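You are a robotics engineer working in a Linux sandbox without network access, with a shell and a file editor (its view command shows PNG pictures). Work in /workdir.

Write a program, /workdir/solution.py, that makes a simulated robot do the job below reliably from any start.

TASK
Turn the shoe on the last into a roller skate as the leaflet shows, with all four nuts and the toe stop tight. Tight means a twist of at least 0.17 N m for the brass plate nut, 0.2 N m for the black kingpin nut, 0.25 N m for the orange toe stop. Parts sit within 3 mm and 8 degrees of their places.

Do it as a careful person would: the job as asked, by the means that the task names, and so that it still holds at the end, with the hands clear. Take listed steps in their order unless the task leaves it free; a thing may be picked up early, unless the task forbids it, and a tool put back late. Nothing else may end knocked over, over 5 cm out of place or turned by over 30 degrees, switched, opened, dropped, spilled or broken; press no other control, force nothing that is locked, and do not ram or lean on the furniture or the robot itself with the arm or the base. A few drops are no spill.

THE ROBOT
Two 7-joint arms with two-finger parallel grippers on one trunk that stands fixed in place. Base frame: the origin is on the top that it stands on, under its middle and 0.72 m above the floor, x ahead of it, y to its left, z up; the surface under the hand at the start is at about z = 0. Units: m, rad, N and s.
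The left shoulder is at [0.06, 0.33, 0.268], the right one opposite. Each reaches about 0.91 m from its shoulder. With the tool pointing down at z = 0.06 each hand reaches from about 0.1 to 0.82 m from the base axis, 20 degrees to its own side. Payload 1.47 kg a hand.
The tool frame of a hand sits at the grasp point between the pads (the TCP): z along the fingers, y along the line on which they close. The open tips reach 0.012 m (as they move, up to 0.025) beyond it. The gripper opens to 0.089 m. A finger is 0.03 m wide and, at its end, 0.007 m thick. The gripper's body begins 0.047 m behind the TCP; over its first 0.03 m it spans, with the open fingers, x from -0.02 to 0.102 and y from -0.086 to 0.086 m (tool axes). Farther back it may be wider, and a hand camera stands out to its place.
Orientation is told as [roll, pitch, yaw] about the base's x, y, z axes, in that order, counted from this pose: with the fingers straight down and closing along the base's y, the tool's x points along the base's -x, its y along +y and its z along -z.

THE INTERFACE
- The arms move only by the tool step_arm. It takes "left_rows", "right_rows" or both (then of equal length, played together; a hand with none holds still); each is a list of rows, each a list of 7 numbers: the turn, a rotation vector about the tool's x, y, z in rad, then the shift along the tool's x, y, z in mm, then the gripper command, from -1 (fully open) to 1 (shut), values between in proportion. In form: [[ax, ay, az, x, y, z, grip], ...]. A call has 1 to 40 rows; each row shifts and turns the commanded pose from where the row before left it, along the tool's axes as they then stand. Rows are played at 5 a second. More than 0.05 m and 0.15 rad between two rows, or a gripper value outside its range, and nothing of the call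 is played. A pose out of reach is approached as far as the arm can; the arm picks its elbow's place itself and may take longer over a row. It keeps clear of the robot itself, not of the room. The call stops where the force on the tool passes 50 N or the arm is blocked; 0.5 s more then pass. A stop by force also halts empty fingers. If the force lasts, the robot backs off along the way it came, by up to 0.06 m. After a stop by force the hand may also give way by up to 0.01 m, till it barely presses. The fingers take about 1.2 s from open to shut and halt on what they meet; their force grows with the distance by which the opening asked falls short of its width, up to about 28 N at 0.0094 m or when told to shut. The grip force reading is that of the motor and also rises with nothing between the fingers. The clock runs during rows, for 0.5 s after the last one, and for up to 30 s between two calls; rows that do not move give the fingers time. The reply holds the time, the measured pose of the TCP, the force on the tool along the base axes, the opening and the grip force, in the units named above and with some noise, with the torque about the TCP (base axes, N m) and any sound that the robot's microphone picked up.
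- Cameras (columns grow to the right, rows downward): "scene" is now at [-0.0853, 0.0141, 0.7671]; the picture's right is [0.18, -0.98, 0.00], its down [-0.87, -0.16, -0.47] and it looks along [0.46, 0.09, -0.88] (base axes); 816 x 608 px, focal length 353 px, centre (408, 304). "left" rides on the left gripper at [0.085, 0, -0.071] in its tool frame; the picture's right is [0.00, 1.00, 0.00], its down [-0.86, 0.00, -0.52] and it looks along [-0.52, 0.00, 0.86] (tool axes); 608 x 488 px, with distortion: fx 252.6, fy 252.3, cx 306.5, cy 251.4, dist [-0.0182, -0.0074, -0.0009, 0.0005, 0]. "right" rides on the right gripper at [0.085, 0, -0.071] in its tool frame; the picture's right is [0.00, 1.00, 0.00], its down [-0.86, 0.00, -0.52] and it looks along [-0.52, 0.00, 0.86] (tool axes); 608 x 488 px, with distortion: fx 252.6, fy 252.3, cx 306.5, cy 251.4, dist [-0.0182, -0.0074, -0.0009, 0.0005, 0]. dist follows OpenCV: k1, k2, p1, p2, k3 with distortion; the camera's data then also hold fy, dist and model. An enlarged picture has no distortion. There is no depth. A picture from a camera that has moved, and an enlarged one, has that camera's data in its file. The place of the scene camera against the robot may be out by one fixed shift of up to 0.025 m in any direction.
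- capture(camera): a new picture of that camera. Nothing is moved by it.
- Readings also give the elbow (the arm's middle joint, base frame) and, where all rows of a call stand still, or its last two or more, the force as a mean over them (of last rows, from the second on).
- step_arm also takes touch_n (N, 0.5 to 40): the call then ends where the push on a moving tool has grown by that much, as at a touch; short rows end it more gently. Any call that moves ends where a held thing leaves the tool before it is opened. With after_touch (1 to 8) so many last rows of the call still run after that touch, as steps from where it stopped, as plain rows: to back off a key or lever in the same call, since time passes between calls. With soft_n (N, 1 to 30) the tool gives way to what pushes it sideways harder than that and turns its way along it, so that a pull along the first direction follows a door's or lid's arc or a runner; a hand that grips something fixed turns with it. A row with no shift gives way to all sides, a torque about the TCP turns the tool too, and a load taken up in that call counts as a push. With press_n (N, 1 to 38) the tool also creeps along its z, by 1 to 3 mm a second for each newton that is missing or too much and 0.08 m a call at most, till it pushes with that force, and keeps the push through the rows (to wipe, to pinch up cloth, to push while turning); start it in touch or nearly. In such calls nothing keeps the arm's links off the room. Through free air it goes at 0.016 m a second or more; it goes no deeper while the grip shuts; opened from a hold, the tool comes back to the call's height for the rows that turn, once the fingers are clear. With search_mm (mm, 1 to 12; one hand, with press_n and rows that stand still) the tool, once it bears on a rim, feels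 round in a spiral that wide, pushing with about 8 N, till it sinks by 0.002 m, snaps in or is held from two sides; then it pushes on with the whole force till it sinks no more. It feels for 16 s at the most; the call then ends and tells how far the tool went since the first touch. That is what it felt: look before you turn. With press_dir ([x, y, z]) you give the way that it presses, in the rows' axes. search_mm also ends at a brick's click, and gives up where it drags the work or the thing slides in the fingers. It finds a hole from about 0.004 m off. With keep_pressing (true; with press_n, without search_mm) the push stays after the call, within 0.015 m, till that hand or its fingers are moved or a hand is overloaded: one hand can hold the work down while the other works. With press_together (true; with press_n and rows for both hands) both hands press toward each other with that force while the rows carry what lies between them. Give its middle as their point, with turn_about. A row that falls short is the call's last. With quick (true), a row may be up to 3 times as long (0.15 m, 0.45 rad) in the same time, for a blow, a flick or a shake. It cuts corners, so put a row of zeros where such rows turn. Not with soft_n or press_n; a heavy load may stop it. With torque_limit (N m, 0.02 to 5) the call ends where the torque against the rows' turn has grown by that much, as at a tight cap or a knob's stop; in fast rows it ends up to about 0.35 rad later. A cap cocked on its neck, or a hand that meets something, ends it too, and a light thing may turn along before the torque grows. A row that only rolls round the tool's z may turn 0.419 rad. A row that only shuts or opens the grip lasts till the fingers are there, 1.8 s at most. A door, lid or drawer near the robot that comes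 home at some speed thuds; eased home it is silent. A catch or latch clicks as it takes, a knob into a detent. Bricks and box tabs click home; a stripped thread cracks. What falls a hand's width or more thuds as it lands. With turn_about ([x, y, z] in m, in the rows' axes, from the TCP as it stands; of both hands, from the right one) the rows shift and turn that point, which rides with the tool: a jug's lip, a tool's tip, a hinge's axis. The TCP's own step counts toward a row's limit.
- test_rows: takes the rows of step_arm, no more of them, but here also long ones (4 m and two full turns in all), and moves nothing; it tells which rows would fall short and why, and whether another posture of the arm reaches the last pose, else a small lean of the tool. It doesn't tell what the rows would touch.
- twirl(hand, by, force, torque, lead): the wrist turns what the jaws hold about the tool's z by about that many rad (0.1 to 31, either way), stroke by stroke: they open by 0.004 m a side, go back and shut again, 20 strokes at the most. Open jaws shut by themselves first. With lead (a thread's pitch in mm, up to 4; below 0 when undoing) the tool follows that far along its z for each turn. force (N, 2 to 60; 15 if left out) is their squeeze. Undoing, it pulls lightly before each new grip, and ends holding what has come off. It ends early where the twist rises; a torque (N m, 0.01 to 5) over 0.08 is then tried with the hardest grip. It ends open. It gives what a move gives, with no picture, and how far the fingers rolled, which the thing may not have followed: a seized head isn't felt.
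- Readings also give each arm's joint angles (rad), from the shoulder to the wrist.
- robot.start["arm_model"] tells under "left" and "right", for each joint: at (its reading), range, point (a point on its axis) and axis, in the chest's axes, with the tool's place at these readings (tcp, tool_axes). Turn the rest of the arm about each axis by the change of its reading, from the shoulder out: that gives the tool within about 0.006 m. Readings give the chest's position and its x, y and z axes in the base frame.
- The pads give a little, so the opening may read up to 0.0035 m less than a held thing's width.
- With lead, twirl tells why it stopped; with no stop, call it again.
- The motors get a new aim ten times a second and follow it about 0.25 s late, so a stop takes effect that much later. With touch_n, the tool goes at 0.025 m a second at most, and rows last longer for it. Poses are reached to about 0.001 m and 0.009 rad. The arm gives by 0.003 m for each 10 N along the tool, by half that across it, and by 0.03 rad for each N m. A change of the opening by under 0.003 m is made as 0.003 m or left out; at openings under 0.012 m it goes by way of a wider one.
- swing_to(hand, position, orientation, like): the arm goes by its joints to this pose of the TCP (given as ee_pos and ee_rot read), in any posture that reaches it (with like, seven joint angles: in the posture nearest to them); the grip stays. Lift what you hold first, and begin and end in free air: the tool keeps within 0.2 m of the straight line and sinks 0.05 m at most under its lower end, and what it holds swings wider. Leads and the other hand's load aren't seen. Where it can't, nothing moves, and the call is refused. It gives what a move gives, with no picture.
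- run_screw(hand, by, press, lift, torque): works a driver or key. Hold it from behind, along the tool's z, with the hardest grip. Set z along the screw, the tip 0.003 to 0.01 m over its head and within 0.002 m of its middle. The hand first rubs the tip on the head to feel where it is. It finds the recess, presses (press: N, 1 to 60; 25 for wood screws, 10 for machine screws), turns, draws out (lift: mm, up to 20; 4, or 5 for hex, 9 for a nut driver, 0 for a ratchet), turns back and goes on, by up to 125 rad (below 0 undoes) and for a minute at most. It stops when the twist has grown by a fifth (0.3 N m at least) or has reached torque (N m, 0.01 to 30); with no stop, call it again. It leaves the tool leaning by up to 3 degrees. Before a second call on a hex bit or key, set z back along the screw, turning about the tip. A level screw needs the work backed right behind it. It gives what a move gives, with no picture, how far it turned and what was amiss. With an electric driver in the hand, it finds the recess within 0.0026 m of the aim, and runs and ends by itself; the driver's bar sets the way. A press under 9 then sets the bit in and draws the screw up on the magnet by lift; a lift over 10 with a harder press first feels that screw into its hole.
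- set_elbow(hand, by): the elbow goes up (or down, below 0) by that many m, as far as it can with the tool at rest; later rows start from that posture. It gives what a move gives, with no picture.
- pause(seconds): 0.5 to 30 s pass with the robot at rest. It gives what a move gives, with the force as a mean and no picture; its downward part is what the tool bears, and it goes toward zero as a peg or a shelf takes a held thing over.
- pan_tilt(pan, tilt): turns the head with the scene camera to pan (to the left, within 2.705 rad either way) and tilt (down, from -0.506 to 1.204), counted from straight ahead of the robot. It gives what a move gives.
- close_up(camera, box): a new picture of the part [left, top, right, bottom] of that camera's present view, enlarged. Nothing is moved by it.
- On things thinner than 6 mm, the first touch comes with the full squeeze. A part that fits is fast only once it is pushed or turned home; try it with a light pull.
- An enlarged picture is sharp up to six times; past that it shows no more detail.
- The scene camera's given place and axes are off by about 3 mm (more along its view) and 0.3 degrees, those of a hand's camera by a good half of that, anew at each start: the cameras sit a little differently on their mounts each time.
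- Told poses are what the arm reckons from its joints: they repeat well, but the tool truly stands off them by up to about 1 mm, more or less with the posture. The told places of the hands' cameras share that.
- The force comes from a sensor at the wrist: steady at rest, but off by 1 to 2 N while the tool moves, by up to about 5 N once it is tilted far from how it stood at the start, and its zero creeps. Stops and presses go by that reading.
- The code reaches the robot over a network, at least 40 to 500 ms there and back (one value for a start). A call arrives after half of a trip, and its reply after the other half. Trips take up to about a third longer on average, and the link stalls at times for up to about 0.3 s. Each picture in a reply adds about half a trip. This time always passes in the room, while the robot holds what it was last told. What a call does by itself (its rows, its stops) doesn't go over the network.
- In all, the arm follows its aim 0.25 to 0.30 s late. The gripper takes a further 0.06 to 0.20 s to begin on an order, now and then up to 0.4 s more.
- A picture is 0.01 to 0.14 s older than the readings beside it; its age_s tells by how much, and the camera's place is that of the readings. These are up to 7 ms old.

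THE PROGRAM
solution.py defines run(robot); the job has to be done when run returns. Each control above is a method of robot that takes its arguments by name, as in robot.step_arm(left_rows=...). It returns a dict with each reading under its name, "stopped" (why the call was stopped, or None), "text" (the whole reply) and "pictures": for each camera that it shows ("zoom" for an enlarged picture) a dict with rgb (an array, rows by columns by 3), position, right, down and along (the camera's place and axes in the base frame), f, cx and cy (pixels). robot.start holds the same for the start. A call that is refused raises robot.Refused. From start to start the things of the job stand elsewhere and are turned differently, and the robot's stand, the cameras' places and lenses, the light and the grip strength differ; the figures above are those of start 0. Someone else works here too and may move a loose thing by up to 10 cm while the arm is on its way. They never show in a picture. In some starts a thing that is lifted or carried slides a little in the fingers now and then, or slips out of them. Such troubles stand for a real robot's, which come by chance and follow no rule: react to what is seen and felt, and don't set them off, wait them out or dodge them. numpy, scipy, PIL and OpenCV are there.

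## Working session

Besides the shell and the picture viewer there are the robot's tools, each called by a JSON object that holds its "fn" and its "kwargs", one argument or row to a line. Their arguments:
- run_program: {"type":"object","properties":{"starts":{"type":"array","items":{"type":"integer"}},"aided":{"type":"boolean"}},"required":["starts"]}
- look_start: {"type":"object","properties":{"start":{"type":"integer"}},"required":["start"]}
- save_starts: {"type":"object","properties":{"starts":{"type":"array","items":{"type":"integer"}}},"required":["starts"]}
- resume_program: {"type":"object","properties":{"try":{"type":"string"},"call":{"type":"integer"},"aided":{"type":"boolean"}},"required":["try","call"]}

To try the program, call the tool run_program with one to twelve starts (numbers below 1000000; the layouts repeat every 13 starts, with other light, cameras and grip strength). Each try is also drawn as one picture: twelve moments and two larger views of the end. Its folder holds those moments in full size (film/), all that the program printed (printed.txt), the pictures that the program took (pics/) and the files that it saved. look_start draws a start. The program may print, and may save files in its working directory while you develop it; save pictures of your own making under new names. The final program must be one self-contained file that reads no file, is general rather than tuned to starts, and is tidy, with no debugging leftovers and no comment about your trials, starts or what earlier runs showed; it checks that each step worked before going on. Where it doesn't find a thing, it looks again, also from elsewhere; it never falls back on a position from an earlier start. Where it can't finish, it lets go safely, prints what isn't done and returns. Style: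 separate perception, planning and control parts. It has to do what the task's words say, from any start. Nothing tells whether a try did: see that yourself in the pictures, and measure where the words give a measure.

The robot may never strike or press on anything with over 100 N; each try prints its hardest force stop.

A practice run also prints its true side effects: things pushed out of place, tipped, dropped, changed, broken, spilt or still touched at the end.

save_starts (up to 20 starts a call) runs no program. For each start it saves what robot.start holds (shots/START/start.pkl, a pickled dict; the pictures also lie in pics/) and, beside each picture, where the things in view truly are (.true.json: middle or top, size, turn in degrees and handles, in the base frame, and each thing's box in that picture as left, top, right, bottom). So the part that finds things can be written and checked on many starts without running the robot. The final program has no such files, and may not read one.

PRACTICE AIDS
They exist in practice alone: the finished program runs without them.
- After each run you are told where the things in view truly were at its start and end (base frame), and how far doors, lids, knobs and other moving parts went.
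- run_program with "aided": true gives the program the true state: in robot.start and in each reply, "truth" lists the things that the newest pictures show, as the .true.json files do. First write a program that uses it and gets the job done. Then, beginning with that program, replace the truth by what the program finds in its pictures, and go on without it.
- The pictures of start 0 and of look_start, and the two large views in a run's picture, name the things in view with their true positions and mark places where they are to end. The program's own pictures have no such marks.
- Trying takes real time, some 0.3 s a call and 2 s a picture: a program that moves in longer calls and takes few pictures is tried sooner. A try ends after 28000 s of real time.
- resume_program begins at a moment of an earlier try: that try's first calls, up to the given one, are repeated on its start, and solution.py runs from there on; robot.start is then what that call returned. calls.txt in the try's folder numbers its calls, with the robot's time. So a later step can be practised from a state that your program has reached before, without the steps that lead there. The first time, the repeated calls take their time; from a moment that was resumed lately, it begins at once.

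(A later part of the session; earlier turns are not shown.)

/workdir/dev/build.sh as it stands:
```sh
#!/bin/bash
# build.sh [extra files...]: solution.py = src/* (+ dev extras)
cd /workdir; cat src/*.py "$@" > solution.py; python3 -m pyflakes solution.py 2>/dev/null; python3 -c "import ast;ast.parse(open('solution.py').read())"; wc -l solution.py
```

{"fn": "run_program", "kwargs": {
  "starts": [118,127,111,53,58,52,57,119],
  "aided": true
}}

```text
start 118: the program ran to its end; ended at 331 s after 191 calls; force stops 0; side effects: none; picture: runs/029_start118/film.png
truly, at the start (base frame, m): blue skate plate middle [0.412, 0.053, 0.049], turned 90.0 degrees; red truck cushion middle [0.332, 0.435, 0.017], turned -45.0 degrees; skate truck middle [0.201, -0.2, 0.035], turned 10.0 degrees; white truck cushion middle [0.474, 0.014, 0.012], turned -125.0 degrees; cushion retainer middle [0.287, 0.369, 0.021], turned 90.0 degrees; red truck cushion middle [0.477, 0.36, 0.011], turned 82.0 degrees; skate truck middle [0.269, -0.357, 0.038], turned -65.0 degrees; white truck cushion middle [0.181, 0.292, 0.017], turned 139.0 degrees; cushion retainer middle [0.287, 0.431, 0.021], turned 90.0 degrees; green toe spacer middle [0.455, -0.201, 0.016], turned 135.0 degrees; brass plate nut middle [0.36, 0.18, 0.017], turned -64.0 degrees; black kingpin nut middle [0.474, 0.238, 0.013], turned 90.0 degrees; brass plate nut middle [0.364, 0.297, 0.017], turned -96.0 degrees; black kingpin nut middle [0.18, 0.238, 0.017], turned -19.0 degrees; orange toe stop middle [0.388, -0.34, 0.027], turned -66.0 degrees; skate shoe middle [0.267, 0.05, 0.09], turned 90.0 degrees
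truly, at the end (base frame, m): blue skate plate middle [0.267, 0.057, 0.179], turned 90.0 degrees; red truck cushion middle [0.332, 0.435, 0.017], turned -45.0 degrees; skate truck middle [0.201, -0.2, 0.035], turned 10.0 degrees; white truck cushion middle [0.474, 0.014, 0.012], turned -125.0 degrees; cushion retainer middle [0.287, 0.369, 0.021], turned 90.0 degrees; red truck cushion middle [0.477, 0.36, 0.011], turned 82.0 degrees; skate truck middle [0.269, -0.357, 0.038], turned -64.0 degrees; white truck cushion middle [0.181, 0.292, 0.017], turned 139.0 degrees; cushion retainer middle [0.287, 0.431, 0.021], turned 90.0 degrees; green toe spacer middle [0.455, -0.201, 0.016], turned 135.0 degrees; brass plate nut middle [0.415, 0.217, 0.017], turned -61.0 degrees; black kingpin nut middle [0.474, 0.238, 0.013], turned 90.0 degrees; brass plate nut middle [0.267, 0.013, 0.162], turned -102.0 degrees; black kingpin nut middle [0.18, 0.238, 0.017], turned -19.0 degrees; orange toe stop middle [0.388, -0.34, 0.027], turned -66.0 degrees; skate shoe middle [0.267, 0.05, 0.09], turned 90.0 degrees
193 brass nut at the heel the jaws did not get the brass nut
331 heading -0.13 [ 0.2 -0.1  0. ]
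end 331.1 cpu 84

start 127: the program ran to its end; ended at 397 s after 221 calls; force stops 0; side effects: none; picture: runs/029_start127/film.png
truly, at the start (base frame, m): blue skate plate middle [0.412, 0.053, 0.049], turned 90.0 degrees; red truck cushion middle [0.44, 0.305, 0.017], turned 88.0 degrees; skate truck middle [0.193, -0.179, 0.035], turned -9.0 degrees; white truck cushion middle [0.221, 0.358, 0.017], turned 144.0 degrees; cushion retainer middle [0.287, 0.369, 0.021], turned 90.0 degrees; red truck cushion middle [0.39, 0.398, 0.017], turned -78.0 degrees; skate truck middle [0.39, -0.288, 0.035], turned -93.0 degrees; white truck cushion middle [0.201, 0.432, 0.017], turned -60.0 degrees; cushion retainer middle [0.287, 0.431, 0.021], turned 90.0 degrees; green toe spacer middle [0.305, -0.179, 0.016], turned 141.0 degrees; brass plate nut middle [0.463, 0.238, 0.017], turned 2.0 degrees; black kingpin nut middle [0.404, 0.463, 0.017], turned -151.0 degrees; brass plate nut middle [0.462, 0.369, 0.017], turned 178.0 degrees; black kingpin nut middle [0.387, 0.283, 0.017], turned -166.0 degrees; orange toe stop middle [0.372, -0.122, 0.027], turned -170.0 degrees; skate shoe middle [0.267, 0.05, 0.09], turned 90.0 degrees
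truly, at the end (base frame, m): blue skate plate middle [0.267, 0.057, 0.179], turned 90.0 degrees; red truck cushion middle [0.44, 0.305, 0.017], turned 88.0 degrees; skate truck middle [0.193, -0.179, 0.035], turned -9.0 degrees; white truck cushion middle [0.221, 0.358, 0.017], turned 144.0 degrees; cushion retainer middle [0.287, 0.369, 0.021], turned 90.0 degrees; red truck cushion middle [0.39, 0.398, 0.017], turned -78.0 degrees; skate truck middle [0.39, -0.288, 0.035], turned -93.0 degrees; white truck cushion middle [0.201, 0.432, 0.017], turned -60.0 degrees; cushion retainer middle [0.287, 0.431, 0.021], turned 90.0 degrees; green toe spacer middle [0.305, -0.179, 0.016], turned 141.0 degrees; brass plate nut middle [0.463, 0.238, 0.017], turned 2.0 degrees; black kingpin nut middle [0.404, 0.463, 0.017], turned -151.0 degrees; brass plate nut middle [0.267, 0.013, 0.162], turned -146.0 degrees; black kingpin nut middle [0.387, 0.283, 0.017], turned -166.0 degrees; orange toe stop middle [0.372, -0.122, 0.027], turned -170.0 degrees; skate shoe middle [0.267, 0.05, 0.09], turned 90.0 degrees
396 heading -0.27 [-0.3 -0.4  0. ]
end 396.1 cpu 118

start 111: the program ran to its end; ended at 336 s after 161 calls; force stops 0; side effects: none; picture: runs/029_start111/film.png
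truly, at the start (base frame, m): blue skate plate middle [0.412, 0.053, 0.049], turned 90.0 degrees; red truck cushion middle [0.407, 0.468, 0.017], turned 80.0 degrees; skate truck middle [0.23, -0.335, 0.036], turned -93.0 degrees; white truck cushion middle [0.403, 0.27, 0.017], turned -134.0 degrees; cushion retainer middle [0.287, 0.369, 0.021], turned 90.0 degrees; red truck cushion middle [0.241, 0.434, 0.017], turned 77.0 degrees; skate truck middle [0.4, -0.377, 0.032], turned 112.0 degrees; white truck cushion middle [0.198, 0.277, 0.017], turned 29.0 degrees; cushion retainer middle [0.287, 0.431, 0.021], turned 90.0 degrees; green toe spacer middle [0.308, -0.141, 0.016], turned 101.0 degrees; brass plate nut middle [0.456, 0.18, 0.017], turned 92.0 degrees; black kingpin nut middle [0.458, 0.413, 0.017], turned -122.0 degrees; brass plate nut middle [0.172, 0.195, 0.017], turned -104.0 degrees; black kingpin nut middle [0.315, 0.266, 0.017], turned -126.0 degrees; orange toe stop middle [0.381, -0.236, 0.027], turned 118.0 degrees; skate shoe middle [0.267, 0.05, 0.09], turned 90.0 degrees
truly, at the end (base frame, m): blue skate plate middle [0.268, 0.057, 0.179], turned 90.0 degrees; red truck cushion middle [0.407, 0.468, 0.017], turned 80.0 degrees; skate truck middle [0.23, -0.335, 0.036], turned -93.0 degrees; white truck cushion middle [0.403, 0.27, 0.017], turned -134.0 degrees; cushion retainer middle [0.287, 0.369, 0.021], turned 90.0 degrees; red truck cushion middle [0.241, 0.434, 0.017], turned 77.0 degrees; skate truck middle [0.4, -0.377, 0.032], turned 113.0 degrees; white truck cushion middle [0.198, 0.277, 0.017], turned 29.0 degrees; cushion retainer middle [0.287, 0.431, 0.021], turned 90.0 degrees; green toe spacer middle [0.308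, -0.141, 0.016], turned 101.0 degrees; brass plate nut middle [0.267, 0.013, 0.162], turned 86.0 degrees; black kingpin nut middle [0.458, 0.413, 0.017], turned -122.0 degrees; brass plate nut middle [0.172, 0.195, 0.017], turned -104.0 degrees; black kingpin nut middle [0.315, 0.266, 0.017], turned -126.0 degrees; orange toe stop middle [0.381, -0.236, 0.027], turned 118.0 degrees; skate shoe middle [0.267, 0.05, 0.09], turned 90.0 degrees
336 heading 0.5 [-0.3 -1.2  0. ]
end 335.7 cpu 63

start 53: the program ran to its end; ended at 336 s after 207 calls; force stops 0; side effects: none; picture: runs/029_start53/film.png
truly, at the start (base frame, m): blue skate plate middle [0.412, 0.053, 0.049], turned 90.0 degrees; red truck cushion middle [0.332, 0.435, 0.017], turned -45.0 degrees; skate truck middle [0.201, -0.2, 0.035], turned 10.0 degrees; white truck cushion middle [0.474, 0.014, 0.012], turned -125.0 degrees; cushion retainer middle [0.287, 0.369, 0.021], turned 90.0 degrees; red truck cushion middle [0.477, 0.36, 0.011], turned 82.0 degrees; skate truck middle [0.269, -0.357, 0.038], turned -65.0 degrees; white truck cushion middle [0.181, 0.292, 0.017], turned 139.0 degrees; cushion retainer middle [0.287, 0.431, 0.021], turned 90.0 degrees; green toe spacer middle [0.455, -0.201, 0.016], turned 135.0 degrees; brass plate nut middle [0.36, 0.18, 0.017], turned -64.0 degrees; black kingpin nut middle [0.474, 0.238, 0.013], turned 90.0 degrees; brass plate nut middle [0.364, 0.297, 0.017], turned -96.0 degrees; black kingpin nut middle [0.18, 0.238, 0.017], turned -19.0 degrees; orange toe stop middle [0.388, -0.34, 0.027], turned -66.0 degrees; skate shoe middle [0.267, 0.05, 0.09], turned 90.0 degrees
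truly, at the end (base frame, m): blue skate plate middle [0.268, 0.056, 0.179], turned 90.0 degrees; red truck cushion middle [0.332, 0.435, 0.017], turned -45.0 degrees; skate truck middle [0.201, -0.2, 0.035], turned 10.0 degrees; white truck cushion middle [0.474, 0.014, 0.012], turned -125.0 degrees; cushion retainer middle [0.287, 0.369, 0.021], turned 90.0 degrees; red truck cushion middle [0.477, 0.36, 0.011], turned 82.0 degrees; skate truck middle [0.269, -0.357, 0.038], turned -64.0 degrees; white truck cushion middle [0.181, 0.292, 0.017], turned 139.0 degrees; cushion retainer middle [0.287, 0.431, 0.021], turned 90.0 degrees; green toe spacer middle [0.455, -0.201, 0.016], turned 135.0 degrees; brass plate nut middle [0.36, 0.18, 0.017], turned -64.0 degrees; black kingpin nut middle [0.475, 0.238, 0.013], turned 90.0 degrees; brass plate nut middle [0.267, 0.013, 0.162], turned -74.0 degrees; black kingpin nut middle [0.18, 0.238, 0.017], turned -19.0 degrees; orange toe stop middle [0.388, -0.34, 0.027], turned -66.0 degrees; skate shoe middle [0.267, 0.05, 0.09], turned 90.0 degrees
221 brass nut at the heel the brass nut left the fingers
336 heading 0.04 [-0.5 -0.7  0. ]
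end 336.3 cpu 94

start 58: the program ran to its end; ended at 302 s after 158 calls; force stops 0; side effects: none; picture: runs/029_start58/film.png
truly, at the start (base frame, m): blue skate plate middle [0.412, 0.053, 0.049], turned 90.0 degrees; red truck cushion middle [0.385, 0.422, 0.017], turned -156.0 degrees; skate truck middle [0.272, -0.181, 0.038], turned 90.0 degrees; white truck cushion middle [0.458, 0.289, 0.017], turned -169.0 degrees; cushion retainer middle [0.287, 0.369, 0.021], turned 90.0 degrees; red truck cushion middle [0.367, 0.153, 0.017], turned 177.0 degrees; skate truck middle [0.257, -0.403, 0.027], turned 106.0 degrees; white truck cushion middle [0.294, 0.236, 0.017], turned 63.0 degrees; cushion retainer middle [0.287, 0.431, 0.021], turned 90.0 degrees; green toe spacer middle [0.452, -0.336, 0.016], turned 87.0 degrees; brass plate nut middle [0.384, 0.292, 0.017], turned -60.0 degrees; black kingpin nut middle [0.196, 0.361, 0.017], turned -107.0 degrees; brass plate nut middle [0.428, 0.391, 0.017], turned 164.0 degrees; black kingpin nut middle [0.2, 0.46, 0.017], turned 94.0 degrees; orange toe stop middle [0.388, -0.346, 0.027], turned 109.0 degrees; skate shoe middle [0.267, 0.05, 0.09], turned 90.0 degrees
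truly, at the end (base frame, m): blue skate plate middle [0.267, 0.057, 0.179], turned 90.0 degrees; red truck cushion middle [0.385, 0.422, 0.017], turned -156.0 degrees; skate truck middle [0.272, -0.181, 0.038], turned 90.0 degrees; white truck cushion middle [0.458, 0.289, 0.017], turned -169.0 degrees; cushion retainer middle [0.287, 0.369, 0.021], turned 90.0 degrees; red truck cushion middle [0.367, 0.153, 0.017], turned 177.0 degrees; skate truck middle [0.257, -0.403, 0.027], turned 105.0 degrees; white truck cushion middle [0.294, 0.236, 0.017], turned 63.0 degrees; cushion retainer middle [0.287, 0.431, 0.021], turned 90.0 degrees; green toe spacer middle [0.452, -0.336, 0.016], turned 87.0 degrees; brass plate nut middle [0.384, 0.292, 0.017], turned -60.0 degrees; black kingpin nut middle [0.196, 0.361, 0.017], turned -107.0 degrees; brass plate nut middle [0.267, 0.013, 0.162], turned 156.0 degrees; black kingpin nut middle [0.2, 0.46, 0.017], turned 94.0 degrees; orange toe stop middle [0.388, -0.346, 0.027], turned 109.0 degrees; skate shoe middle [0.267, 0.051, 0.09], turned 90.0 degrees
302 heading -0.02 [ 0.3 -0.4  0. ]
end 301.9 cpu 71

start 52: the program ran to its end; ended at 404 s after 241 calls; force stops 0; side effects: none; picture: runs/029_start52/film.png
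truly, at the start (base frame, m): blue skate plate middle [0.412, 0.053, 0.049], turned 90.0 degrees; red truck cushion middle [0.221, 0.477, 0.012], turned -29.0 degrees; skate truck middle [0.369, -0.18, 0.035], turned 179.0 degrees; white truck cushion middle [0.347, 0.223, 0.017], turned -102.0 degrees; cushion retainer middle [0.287, 0.369, 0.021], turned 90.0 degrees; red truck cushion middle [0.346, 0.457, 0.017], turned 14.0 degrees; skate truck middle [0.438, -0.351, 0.033], turned -87.0 degrees; white truck cushion middle [0.36, 0.132, 0.017], turned -119.0 degrees; cushion retainer middle [0.287, 0.431, 0.021], turned 90.0 degrees; green toe spacer middle [0.454, -0.178, 0.016], turned 37.0 degrees; brass plate nut middle [0.221, 0.366, 0.017], turned -152.0 degrees; black kingpin nut middle [0.285, 0.313, 0.017], turned -151.0 degrees; brass plate nut middle [0.175, 0.22, 0.017], turned -104.0 degrees; black kingpin nut middle [0.28, 0.228, 0.017], turned -38.0 degrees; orange toe stop middle [0.24, -0.265, 0.027], turned 165.0 degrees; skate shoe middle [0.267, 0.05, 0.09], turned 90.0 degrees
truly, at the end (base frame, m): blue skate plate middle [0.267, 0.058, 0.179], turned 90.0 degrees; red truck cushion middle [0.22, 0.477, 0.012], turned -29.0 degrees; skate truck middle [0.369, -0.18, 0.035], turned 179.0 degrees; white truck cushion middle [0.347, 0.223, 0.017], turned -102.0 degrees; cushion retainer middle [0.287, 0.369, 0.021], turned 90.0 degrees; red truck cushion middle [0.346, 0.457, 0.017], turned 14.0 degrees; skate truck middle [0.438, -0.351, 0.033], turned -87.0 degrees; white truck cushion middle [0.36, 0.132, 0.017], turned -119.0 degrees; cushion retainer middle [0.287, 0.431, 0.021], turned 90.0 degrees; green toe spacer middle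 [0.454, -0.178, 0.016], turned 37.0 degrees; brass plate nut middle [0.267, 0.013, 0.162], turned -165.0 degrees; black kingpin nut middle [0.285, 0.313, 0.017], turned -151.0 degrees; brass plate nut middle [0.175, 0.22, 0.017], turned -104.0 degrees; black kingpin nut middle [0.28, 0.228, 0.017], turned -38.0 degrees; orange toe stop middle [0.24, -0.265, 0.027], turned 165.0 degrees; skate shoe middle [0.267, 0.051, 0.09], turned 90.0 degrees
404 heading 0.24 [1.2 0.3 0. ]
end 403.6 cpu 156

start 57: the program ran to its end; ended at 297 s after 160 calls; force stops 0; side effects: none; picture: runs/029_start57/film.png
truly, at the start (base frame, m): blue skate plate middle [0.412, 0.053, 0.049], turned 90.0 degrees; red truck cushion middle [0.484, 0.393, 0.011], turned 85.0 degrees; skate truck middle [0.258, -0.171, 0.035], turned -45.0 degrees; white truck cushion middle [0.175, 0.102, 0.017], turned -7.0 degrees; cushion retainer middle [0.287, 0.369, 0.021], turned 90.0 degrees; red truck cushion middle [0.235, 0.478, 0.012], turned -112.0 degrees; skate truck middle [0.355, -0.399, 0.025], turned 92.0 degrees; white truck cushion middle [0.371, 0.258, 0.017], turned -6.0 degrees; cushion retainer middle [0.287, 0.431, 0.021], turned 90.0 degrees; green toe spacer middle [0.378, -0.154, 0.016], turned 128.0 degrees; brass plate nut middle [0.477, 0.074, 0.011], turned -100.0 degrees; black kingpin nut middle [0.264, 0.319, 0.017], turned 77.0 degrees; brass plate nut middle [0.426, 0.456, 0.017], turned 7.0 degrees; black kingpin nut middle [0.431, 0.228, 0.017], turned 18.0 degrees; orange toe stop middle [0.215, -0.321, 0.027], turned 149.0 degrees; skate shoe middle [0.267, 0.05, 0.09], turned 90.0 degrees
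truly, at the end (base frame, m): blue skate plate middle [0.268, 0.057, 0.179], turned 90.0 degrees; red truck cushion middle [0.484, 0.393, 0.011], turned 85.0 degrees; skate truck middle [0.258, -0.171, 0.035], turned -45.0 degrees; white truck cushion middle [0.175, 0.102, 0.017], turned -7.0 degrees; cushion retainer middle [0.287, 0.369, 0.021], turned 90.0 degrees; red truck cushion middle [0.235, 0.478, 0.012], turned -112.0 degrees; skate truck middle [0.355, -0.399, 0.025], turned 92.0 degrees; white truck cushion middle [0.371, 0.258, 0.017], turned -6.0 degrees; cushion retainer middle [0.287, 0.431, 0.021], turned 90.0 degrees; green toe spacer middle [0.378, -0.154, 0.016], turned 128.0 degrees; brass plate nut middle [0.477, 0.075, 0.011], turned -99.0 degrees; black kingpin nut middle [0.264, 0.319, 0.017], turned 77.0 degrees; brass plate nut middle [0.267, 0.013, 0.162], turned 27.0 degrees; black kingpin nut middle [0.431, 0.228, 0.017], turned 18.0 degrees; orange toe stop middle [0.215, -0.321, 0.027], turned 149.0 degrees; skate shoe middle [0.267, 0.05, 0.09], turned 90.0 degrees
297 heading -0.1 [-0.  -0.9  0. ]
end 296.8 cpu 66

start 119: the program ran to its end; ended at 321 s after 162 calls; force stops 0; side effects: none; picture: runs/029_start119/film.png
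truly, at the start (base frame, m): blue skate plate middle [0.412, 0.053, 0.049], turned 90.0 degrees; red truck cushion middle [0.203, 0.292, 0.017], turned 139.0 degrees; skate truck middle [0.272, -0.181, 0.038], turned 90.0 degrees; white truck cushion middle [0.459, 0.281, 0.017], turned 137.0 degrees; cushion retainer middle [0.287, 0.369, 0.021], turned 90.0 degrees; red truck cushion middle [0.24, 0.396, 0.017], turned 64.0 degrees; skate truck middle [0.298, -0.359, 0.034], turned 91.0 degrees; white truck cushion middle [0.332, 0.369, 0.017], turned 19.0 degrees; cushion retainer middle [0.287, 0.431, 0.021], turned 90.0 degrees; green toe spacer middle [0.184, -0.127, 0.016], turned 84.0 degrees; brass plate nut middle [0.364, 0.484, 0.01], turned 179.0 degrees; black kingpin nut middle [0.385, 0.23, 0.017], turned 37.0 degrees; brass plate nut middle [0.431, 0.406, 0.017], turned -152.0 degrees; black kingpin nut middle [0.442, 0.349, 0.017], turned -121.0 degrees; orange toe stop middle [0.42, -0.362, 0.027], turned -30.0 degrees; skate shoe middle [0.267, 0.05, 0.09], turned 90.0 degrees
truly, at the end (base frame, m): blue skate plate middle [0.266, 0.058, 0.179], turned 90.0 degrees; red truck cushion middle [0.203, 0.292, 0.017], turned 139.0 degrees; skate truck middle [0.272, -0.181, 0.038], turned 90.0 degrees; white truck cushion middle [0.459, 0.281, 0.017], turned 137.0 degrees; cushion retainer middle [0.287, 0.369, 0.021], turned 90.0 degrees; red truck cushion middle [0.24, 0.396, 0.017], turned 64.0 degrees; skate truck middle [0.298, -0.359, 0.034], turned 91.0 degrees; white truck cushion middle [0.332, 0.369, 0.017], turned 19.0 degrees; cushion retainer middle [0.287, 0.431, 0.021], turned 90.0 degrees; green toe spacer middle [0.184,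 -0.127, 0.016], turned 84.0 degrees; brass plate nut middle [0.364, 0.484, 0.01], turned 179.0 degrees; black kingpin nut middle [0.385, 0.23, 0.017], turned 37.0 degrees; brass plate nut middle [0.267, 0.013, 0.162], turned 169.0 degrees; black kingpin nut middle [0.442, 0.349, 0.017], turned -121.0 degrees; orange toe stop middle [0.42, -0.362, 0.027], turned -30.0 degrees; skate shoe middle [0.267, 0.05, 0.09], turned 90.0 degrees
321 heading -0.08 [0.9 0.9 0. ]
end 320.8 cpu 71
```

```bash
cd /workdir; for r in runs/029_start*; do echo "== $r $(grep -c 'leant' $r/log.txt) strokes $(grep -c 'tor0.1 ' $r/log.txt)"; grep "tor0.2" $r/log.txt | sed -E 's/^\[[0-9]+ [0-9]+\] +\. step_ //' | cut -c1-200; done; grep "step_" runs/029_start111/log.txt | tail -30 | sed -E 's/^\[[0-9]+ [0-9]+\] +\. step_ //; s/\[ *-?[0-9.]+ +-?[0-9.]+ +(-?[0-9.]+)\] F/\1 F/; s/STOP ([0-9]+).*/STOP\1/' | cut -c1-90; dev/build.sh; cp -r src dev/src_030; cp solution.py dev/solution_030.py; awk 'length>120' solution.py | wc -l; sed -n '/^def screw_down/,/^# ====/p' solution.py
```

```text
== runs/029_start111 0 strokes 8
l 30 tor0.23 [269.2  10.5 187.7] [  0.  -0. 121.] F [-1.  -0.1  0.3] Tz -0.07 w 20.1 j7 -0.09 STOP 3 (left hand): the torque grew by the amount asked; the commanded pose is n
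== runs/029_start118 0 strokes 8
l 30 tor0.23 [267.7  12.6 188. ] [ -0.   0. 112.] F [-0.1  0.4  0.2] Tz -0.08 w 20.1 j7 -0.14 STOP 5 (left hand): the torque grew by the amount asked; the commanded pose is n
== runs/029_start119 0 strokes 8
l 30 tor0.23 [266.   13.6 188.8] [  0.  -0. 131.] F [ 0.1  0.5 -0.3] Tz -0.06 w 20.0 j7 0.12 STOP 5 (left hand): the torque grew by the amount asked; the commanded pose is n
== runs/029_start127 0 strokes 8
l 30 tor0.23 [266.5  11.9 188.8] [ -0.  -0. 104.] F [0.4 0.1 0.4] Tz 0.02 w 20.0 j7 -0.3 STOP 12 (left hand): the torque grew by the amount asked; the commanded pose is 
== runs/029_start52 0 strokes 8
l 30 tor0.23 [266.3  13.2 189. ] [ -0.   0. 121.] F [ 0.2 -0.1  0.2] Tz -0.07 w 20.2 j7 -0.03 STOP 5 (left hand): the torque grew by the amount asked; the commanded pose is n
== runs/029_start53 0 strokes 8
l 30 tor0.23 [267.7  11.6 189. ] [  0.   0. 104.] F [-0.2 -0.3  0. ] Tz -0.04 w 20.0 j7 -0.29 STOP 3 (left hand): the torque grew by the amount asked; the commanded pose is n
== runs/029_start57 0 strokes 8
l 30 tor0.23 [268.   13.  188.7] [  0.   0. 134.] F [-0.5 -0.3  0.1] Tz -0.08 w 20.0 j7 0.2 STOP 3 (left hand): the torque grew by the amount asked; the commanded pose is n
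== runs/029_start58 0 strokes 8
l 30 tor0.23 [267.1  12.7 188.5] [  0.   0. 118.] F [1.  0.  0.4] Tz -0.07 w 20.0 j7 -0.12 STOP 5 (left hand): the torque grew by the amount asked; the commanded pose is n
l 1  [268.7  11.5 189. ] -18. F [-0.6 -0.1  0.1] Tz 0.0 w 25.2 j7 -2.44 
l 14  [269.   11.8 189.6] -89. F [-0.4  0.1  0. ] Tz 0.0 w 25.2 j7 2.44 
l 1  [268.1  11.4 189.7] -89. F [-2.9  0.5  0.4] Tz -0.01 w 20.1 j7 2.44 
l 13 tor0.1 [268.4  11.6 188.7] -18. F [-4.7  4.3  3.7] Tz 0.0 w 20.1 j7 -2.44 
l 1  [268.3  11.6 188.6] -18. F [-0.6  0.2  0.1] Tz -0.01 w 25.2 j7 -2.44 
l 14  [268.6  11.1 188.5] -89. F [-0.5 -0.1  0.3] Tz -0.01 w 25.2 j7 2.44 
l 1  [269.3  11.3 190. ] -89. F [-0.6  0.   0.1] Tz -0.02 w 25.2 j7 2.44 
l 1  [268.1  11.1 189.7] -89. F [-3.3 -0.1  0.4] Tz -0.01 w 20.1 j7 2.44 
l 13 tor0.1 [268.8  11.7 188.9] -18. F [-3.8  0.7  1.1] Tz 0.02 w 20.1 j7 -2.44 
l 1  [269.9  11.7 188.9] -18. F [-0.8  0.   0. ] Tz -0.01 w 25.2 j7 -2.44 
l 14  [269.7  11.2 190.1] -89. F [-0.5  0.  -0.2] Tz 0.0 w 25.2 j7 2.45 
l 1  [268.6  11.  188.7] -89. F [-0.4 -0.1  0.2] Tz -0.01 w 25.2 j7 2.44 
l 1  [268.5  11.3 189.6] -89. F [-2.1 -0.2  0.3] Tz -0.02 w 20.1 j7 2.44 
l 13 tor0.1 [268.5  11.8 188.8] -18. F [-2.1  0.8  2.1] Tz -0.01 w 20.1 j7 -2.44 
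l 1  [268.5  11.7 187.8] -18. F [-0.5 -0.1  0.1] Tz -0.01 w 25.2 j7 -2.45 
l 14  [268.7  11.8 188.8] -89. F [-0.4  0.  -0.1] Tz 0.0 w 25.2 j7 2.44 
l 1  [269.9  12.1 189.8] -89. F [-0.5  0.  -0.1] Tz -0.01 w 25.2 j7 2.44 
l 1  [268.5  10.8 189.5] -89. F [-3.4  0.5  0.6] Tz -0.01 w 20.1 j7 2.44 
l 13 tor0.1 [269.   11.5 188.7] -17. F [-1.   0.2 -0.1] Tz -0.03 w 20.1 j7 -2.44 
l 1  [269.   11.5 188.7] -17. F [-0.5  0.  -0.1] Tz -0.01 w 25.2 j7 -2.43 
l 14  [269.3  11.6 189.5] -89. F [-0.4  0.   0.1] Tz -0.01 w 25.2 j7 2.44 
l 1  [268.3  11.6 189.3] -89. F [-3.2  0.1  0.5] Tz -0.01 w 20.1 j7 2.43 
l 13 tor0.1 [268.2  12.1 188.9] 126. F [-0.3 -1.   0.1] Tz -0.05 w 20.1 j7 -0.01 STOP8
l 1  [268.2  12.1 188.8] 126. F [-0.6 -0.1  0.2] Tz 0.0 w 25.2 j7 -0.01 
l 2  [269.4  12.1 189. ] 126. F [-0.7 -0.2  0.2] Tz -0.02 w 25.2 j7 -0.01 
l 1  [269.3  10.8 187.5] 126. F [-0.4 -0.1  0.1] Tz -0.01 w 25.2 j7 -0.01 
l 1  [269.2  10.7 187.7] 126. F [-1.  -0.3  0.6] Tz -0.02 w 20.1 j7 -0.01 
l 30 tor0.23 [269.2  10.5 187.7] 121. F [-1.  -0.1  0.3] Tz -0.07 w 20.1 j7 -0.09 STOP3
l 1  [269.2  10.6 187.6] 121. F [-0.6 -0.2 -0.2] Tz -0.01 w 25.2 j7 -0.09 
l 4  [269.5  10.7 258. ] 121. F [-0.4  0.  -0.3] Tz -0.01 w 25.2 j7 -0.1 
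2261 solution.py
0
def screw_down(bench, seat):
    """Turns the nut that the open jaws stand around, stroke by stroke, till it is tight.

    A nut that never gets tight is kept in the jaws, and taken to be upside down.
    """
    arm, part = bench.arm, seat.part
    axis = bench.scene.skate @ shift(seat.pose[0, 3], 0, seat.tips + finger_reach(part.width))

    def stroke(angle, pitch, step):
        count = max(1, int(np.ceil(abs(angle) / step)))
        return [arm.row(shift(z=pitch * angle / count / (2 * np.pi)) @ spin(angle / count * Z))] * count

    def stand_round(roll, lift):
        centred = axis @ shift(z=lift) @ turn(Z, heading_of(inverse(axis) @ arm.aim @ DOWN)) @ DOWN
        if arm.play(arm.rows_to(centred, 5) + stroke(min(roll - arm.roll, 0), 0, 0.41)) or arm.trim():
            raise Trouble(f"the fingers met something beside the {seat.name}")

    def take_anew(roll, lift):
        arm.grip(part.width + 5)
        stand_round(roll, lift)
        arm.grip(0)
        if abs(arm.width - part.width) > 2.5:
            arm.grip(part.width + 5)
            raise Trouble(f"the {seat.name} is not between the jaws")

    twist, snug = 1.35 * part.twist, False
    stand_round(arm.roll, LIGHT_HOLD)
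    for _ in range(20):
        if not snug:
            take_anew(-WRIST_SWEEP, LIGHT_HOLD)
            snug = "torque" in (arm.play(stroke(WRIST_SWEEP - arm.roll, 1.2 * PITCH, 0.41), torque_limit=0.1) or "")
            continue
        take_anew(1.0, 0.0)
        if "torque" in (arm.play(stroke(1.2, 0, 0.04), torque_limit=twist) or ""):
            arm.grip(part.width + 5)
            return
        twist, snug = max(twist - 0.015, 1.15 * part.twist), False
    arm.load = Thing(part, inverse(arm.tool) @ bench.scene.place_for(seat) @ turn(X, 180))
    raise Trouble(f"the {seat.name} does not get tight")


# =================================================================================================
```

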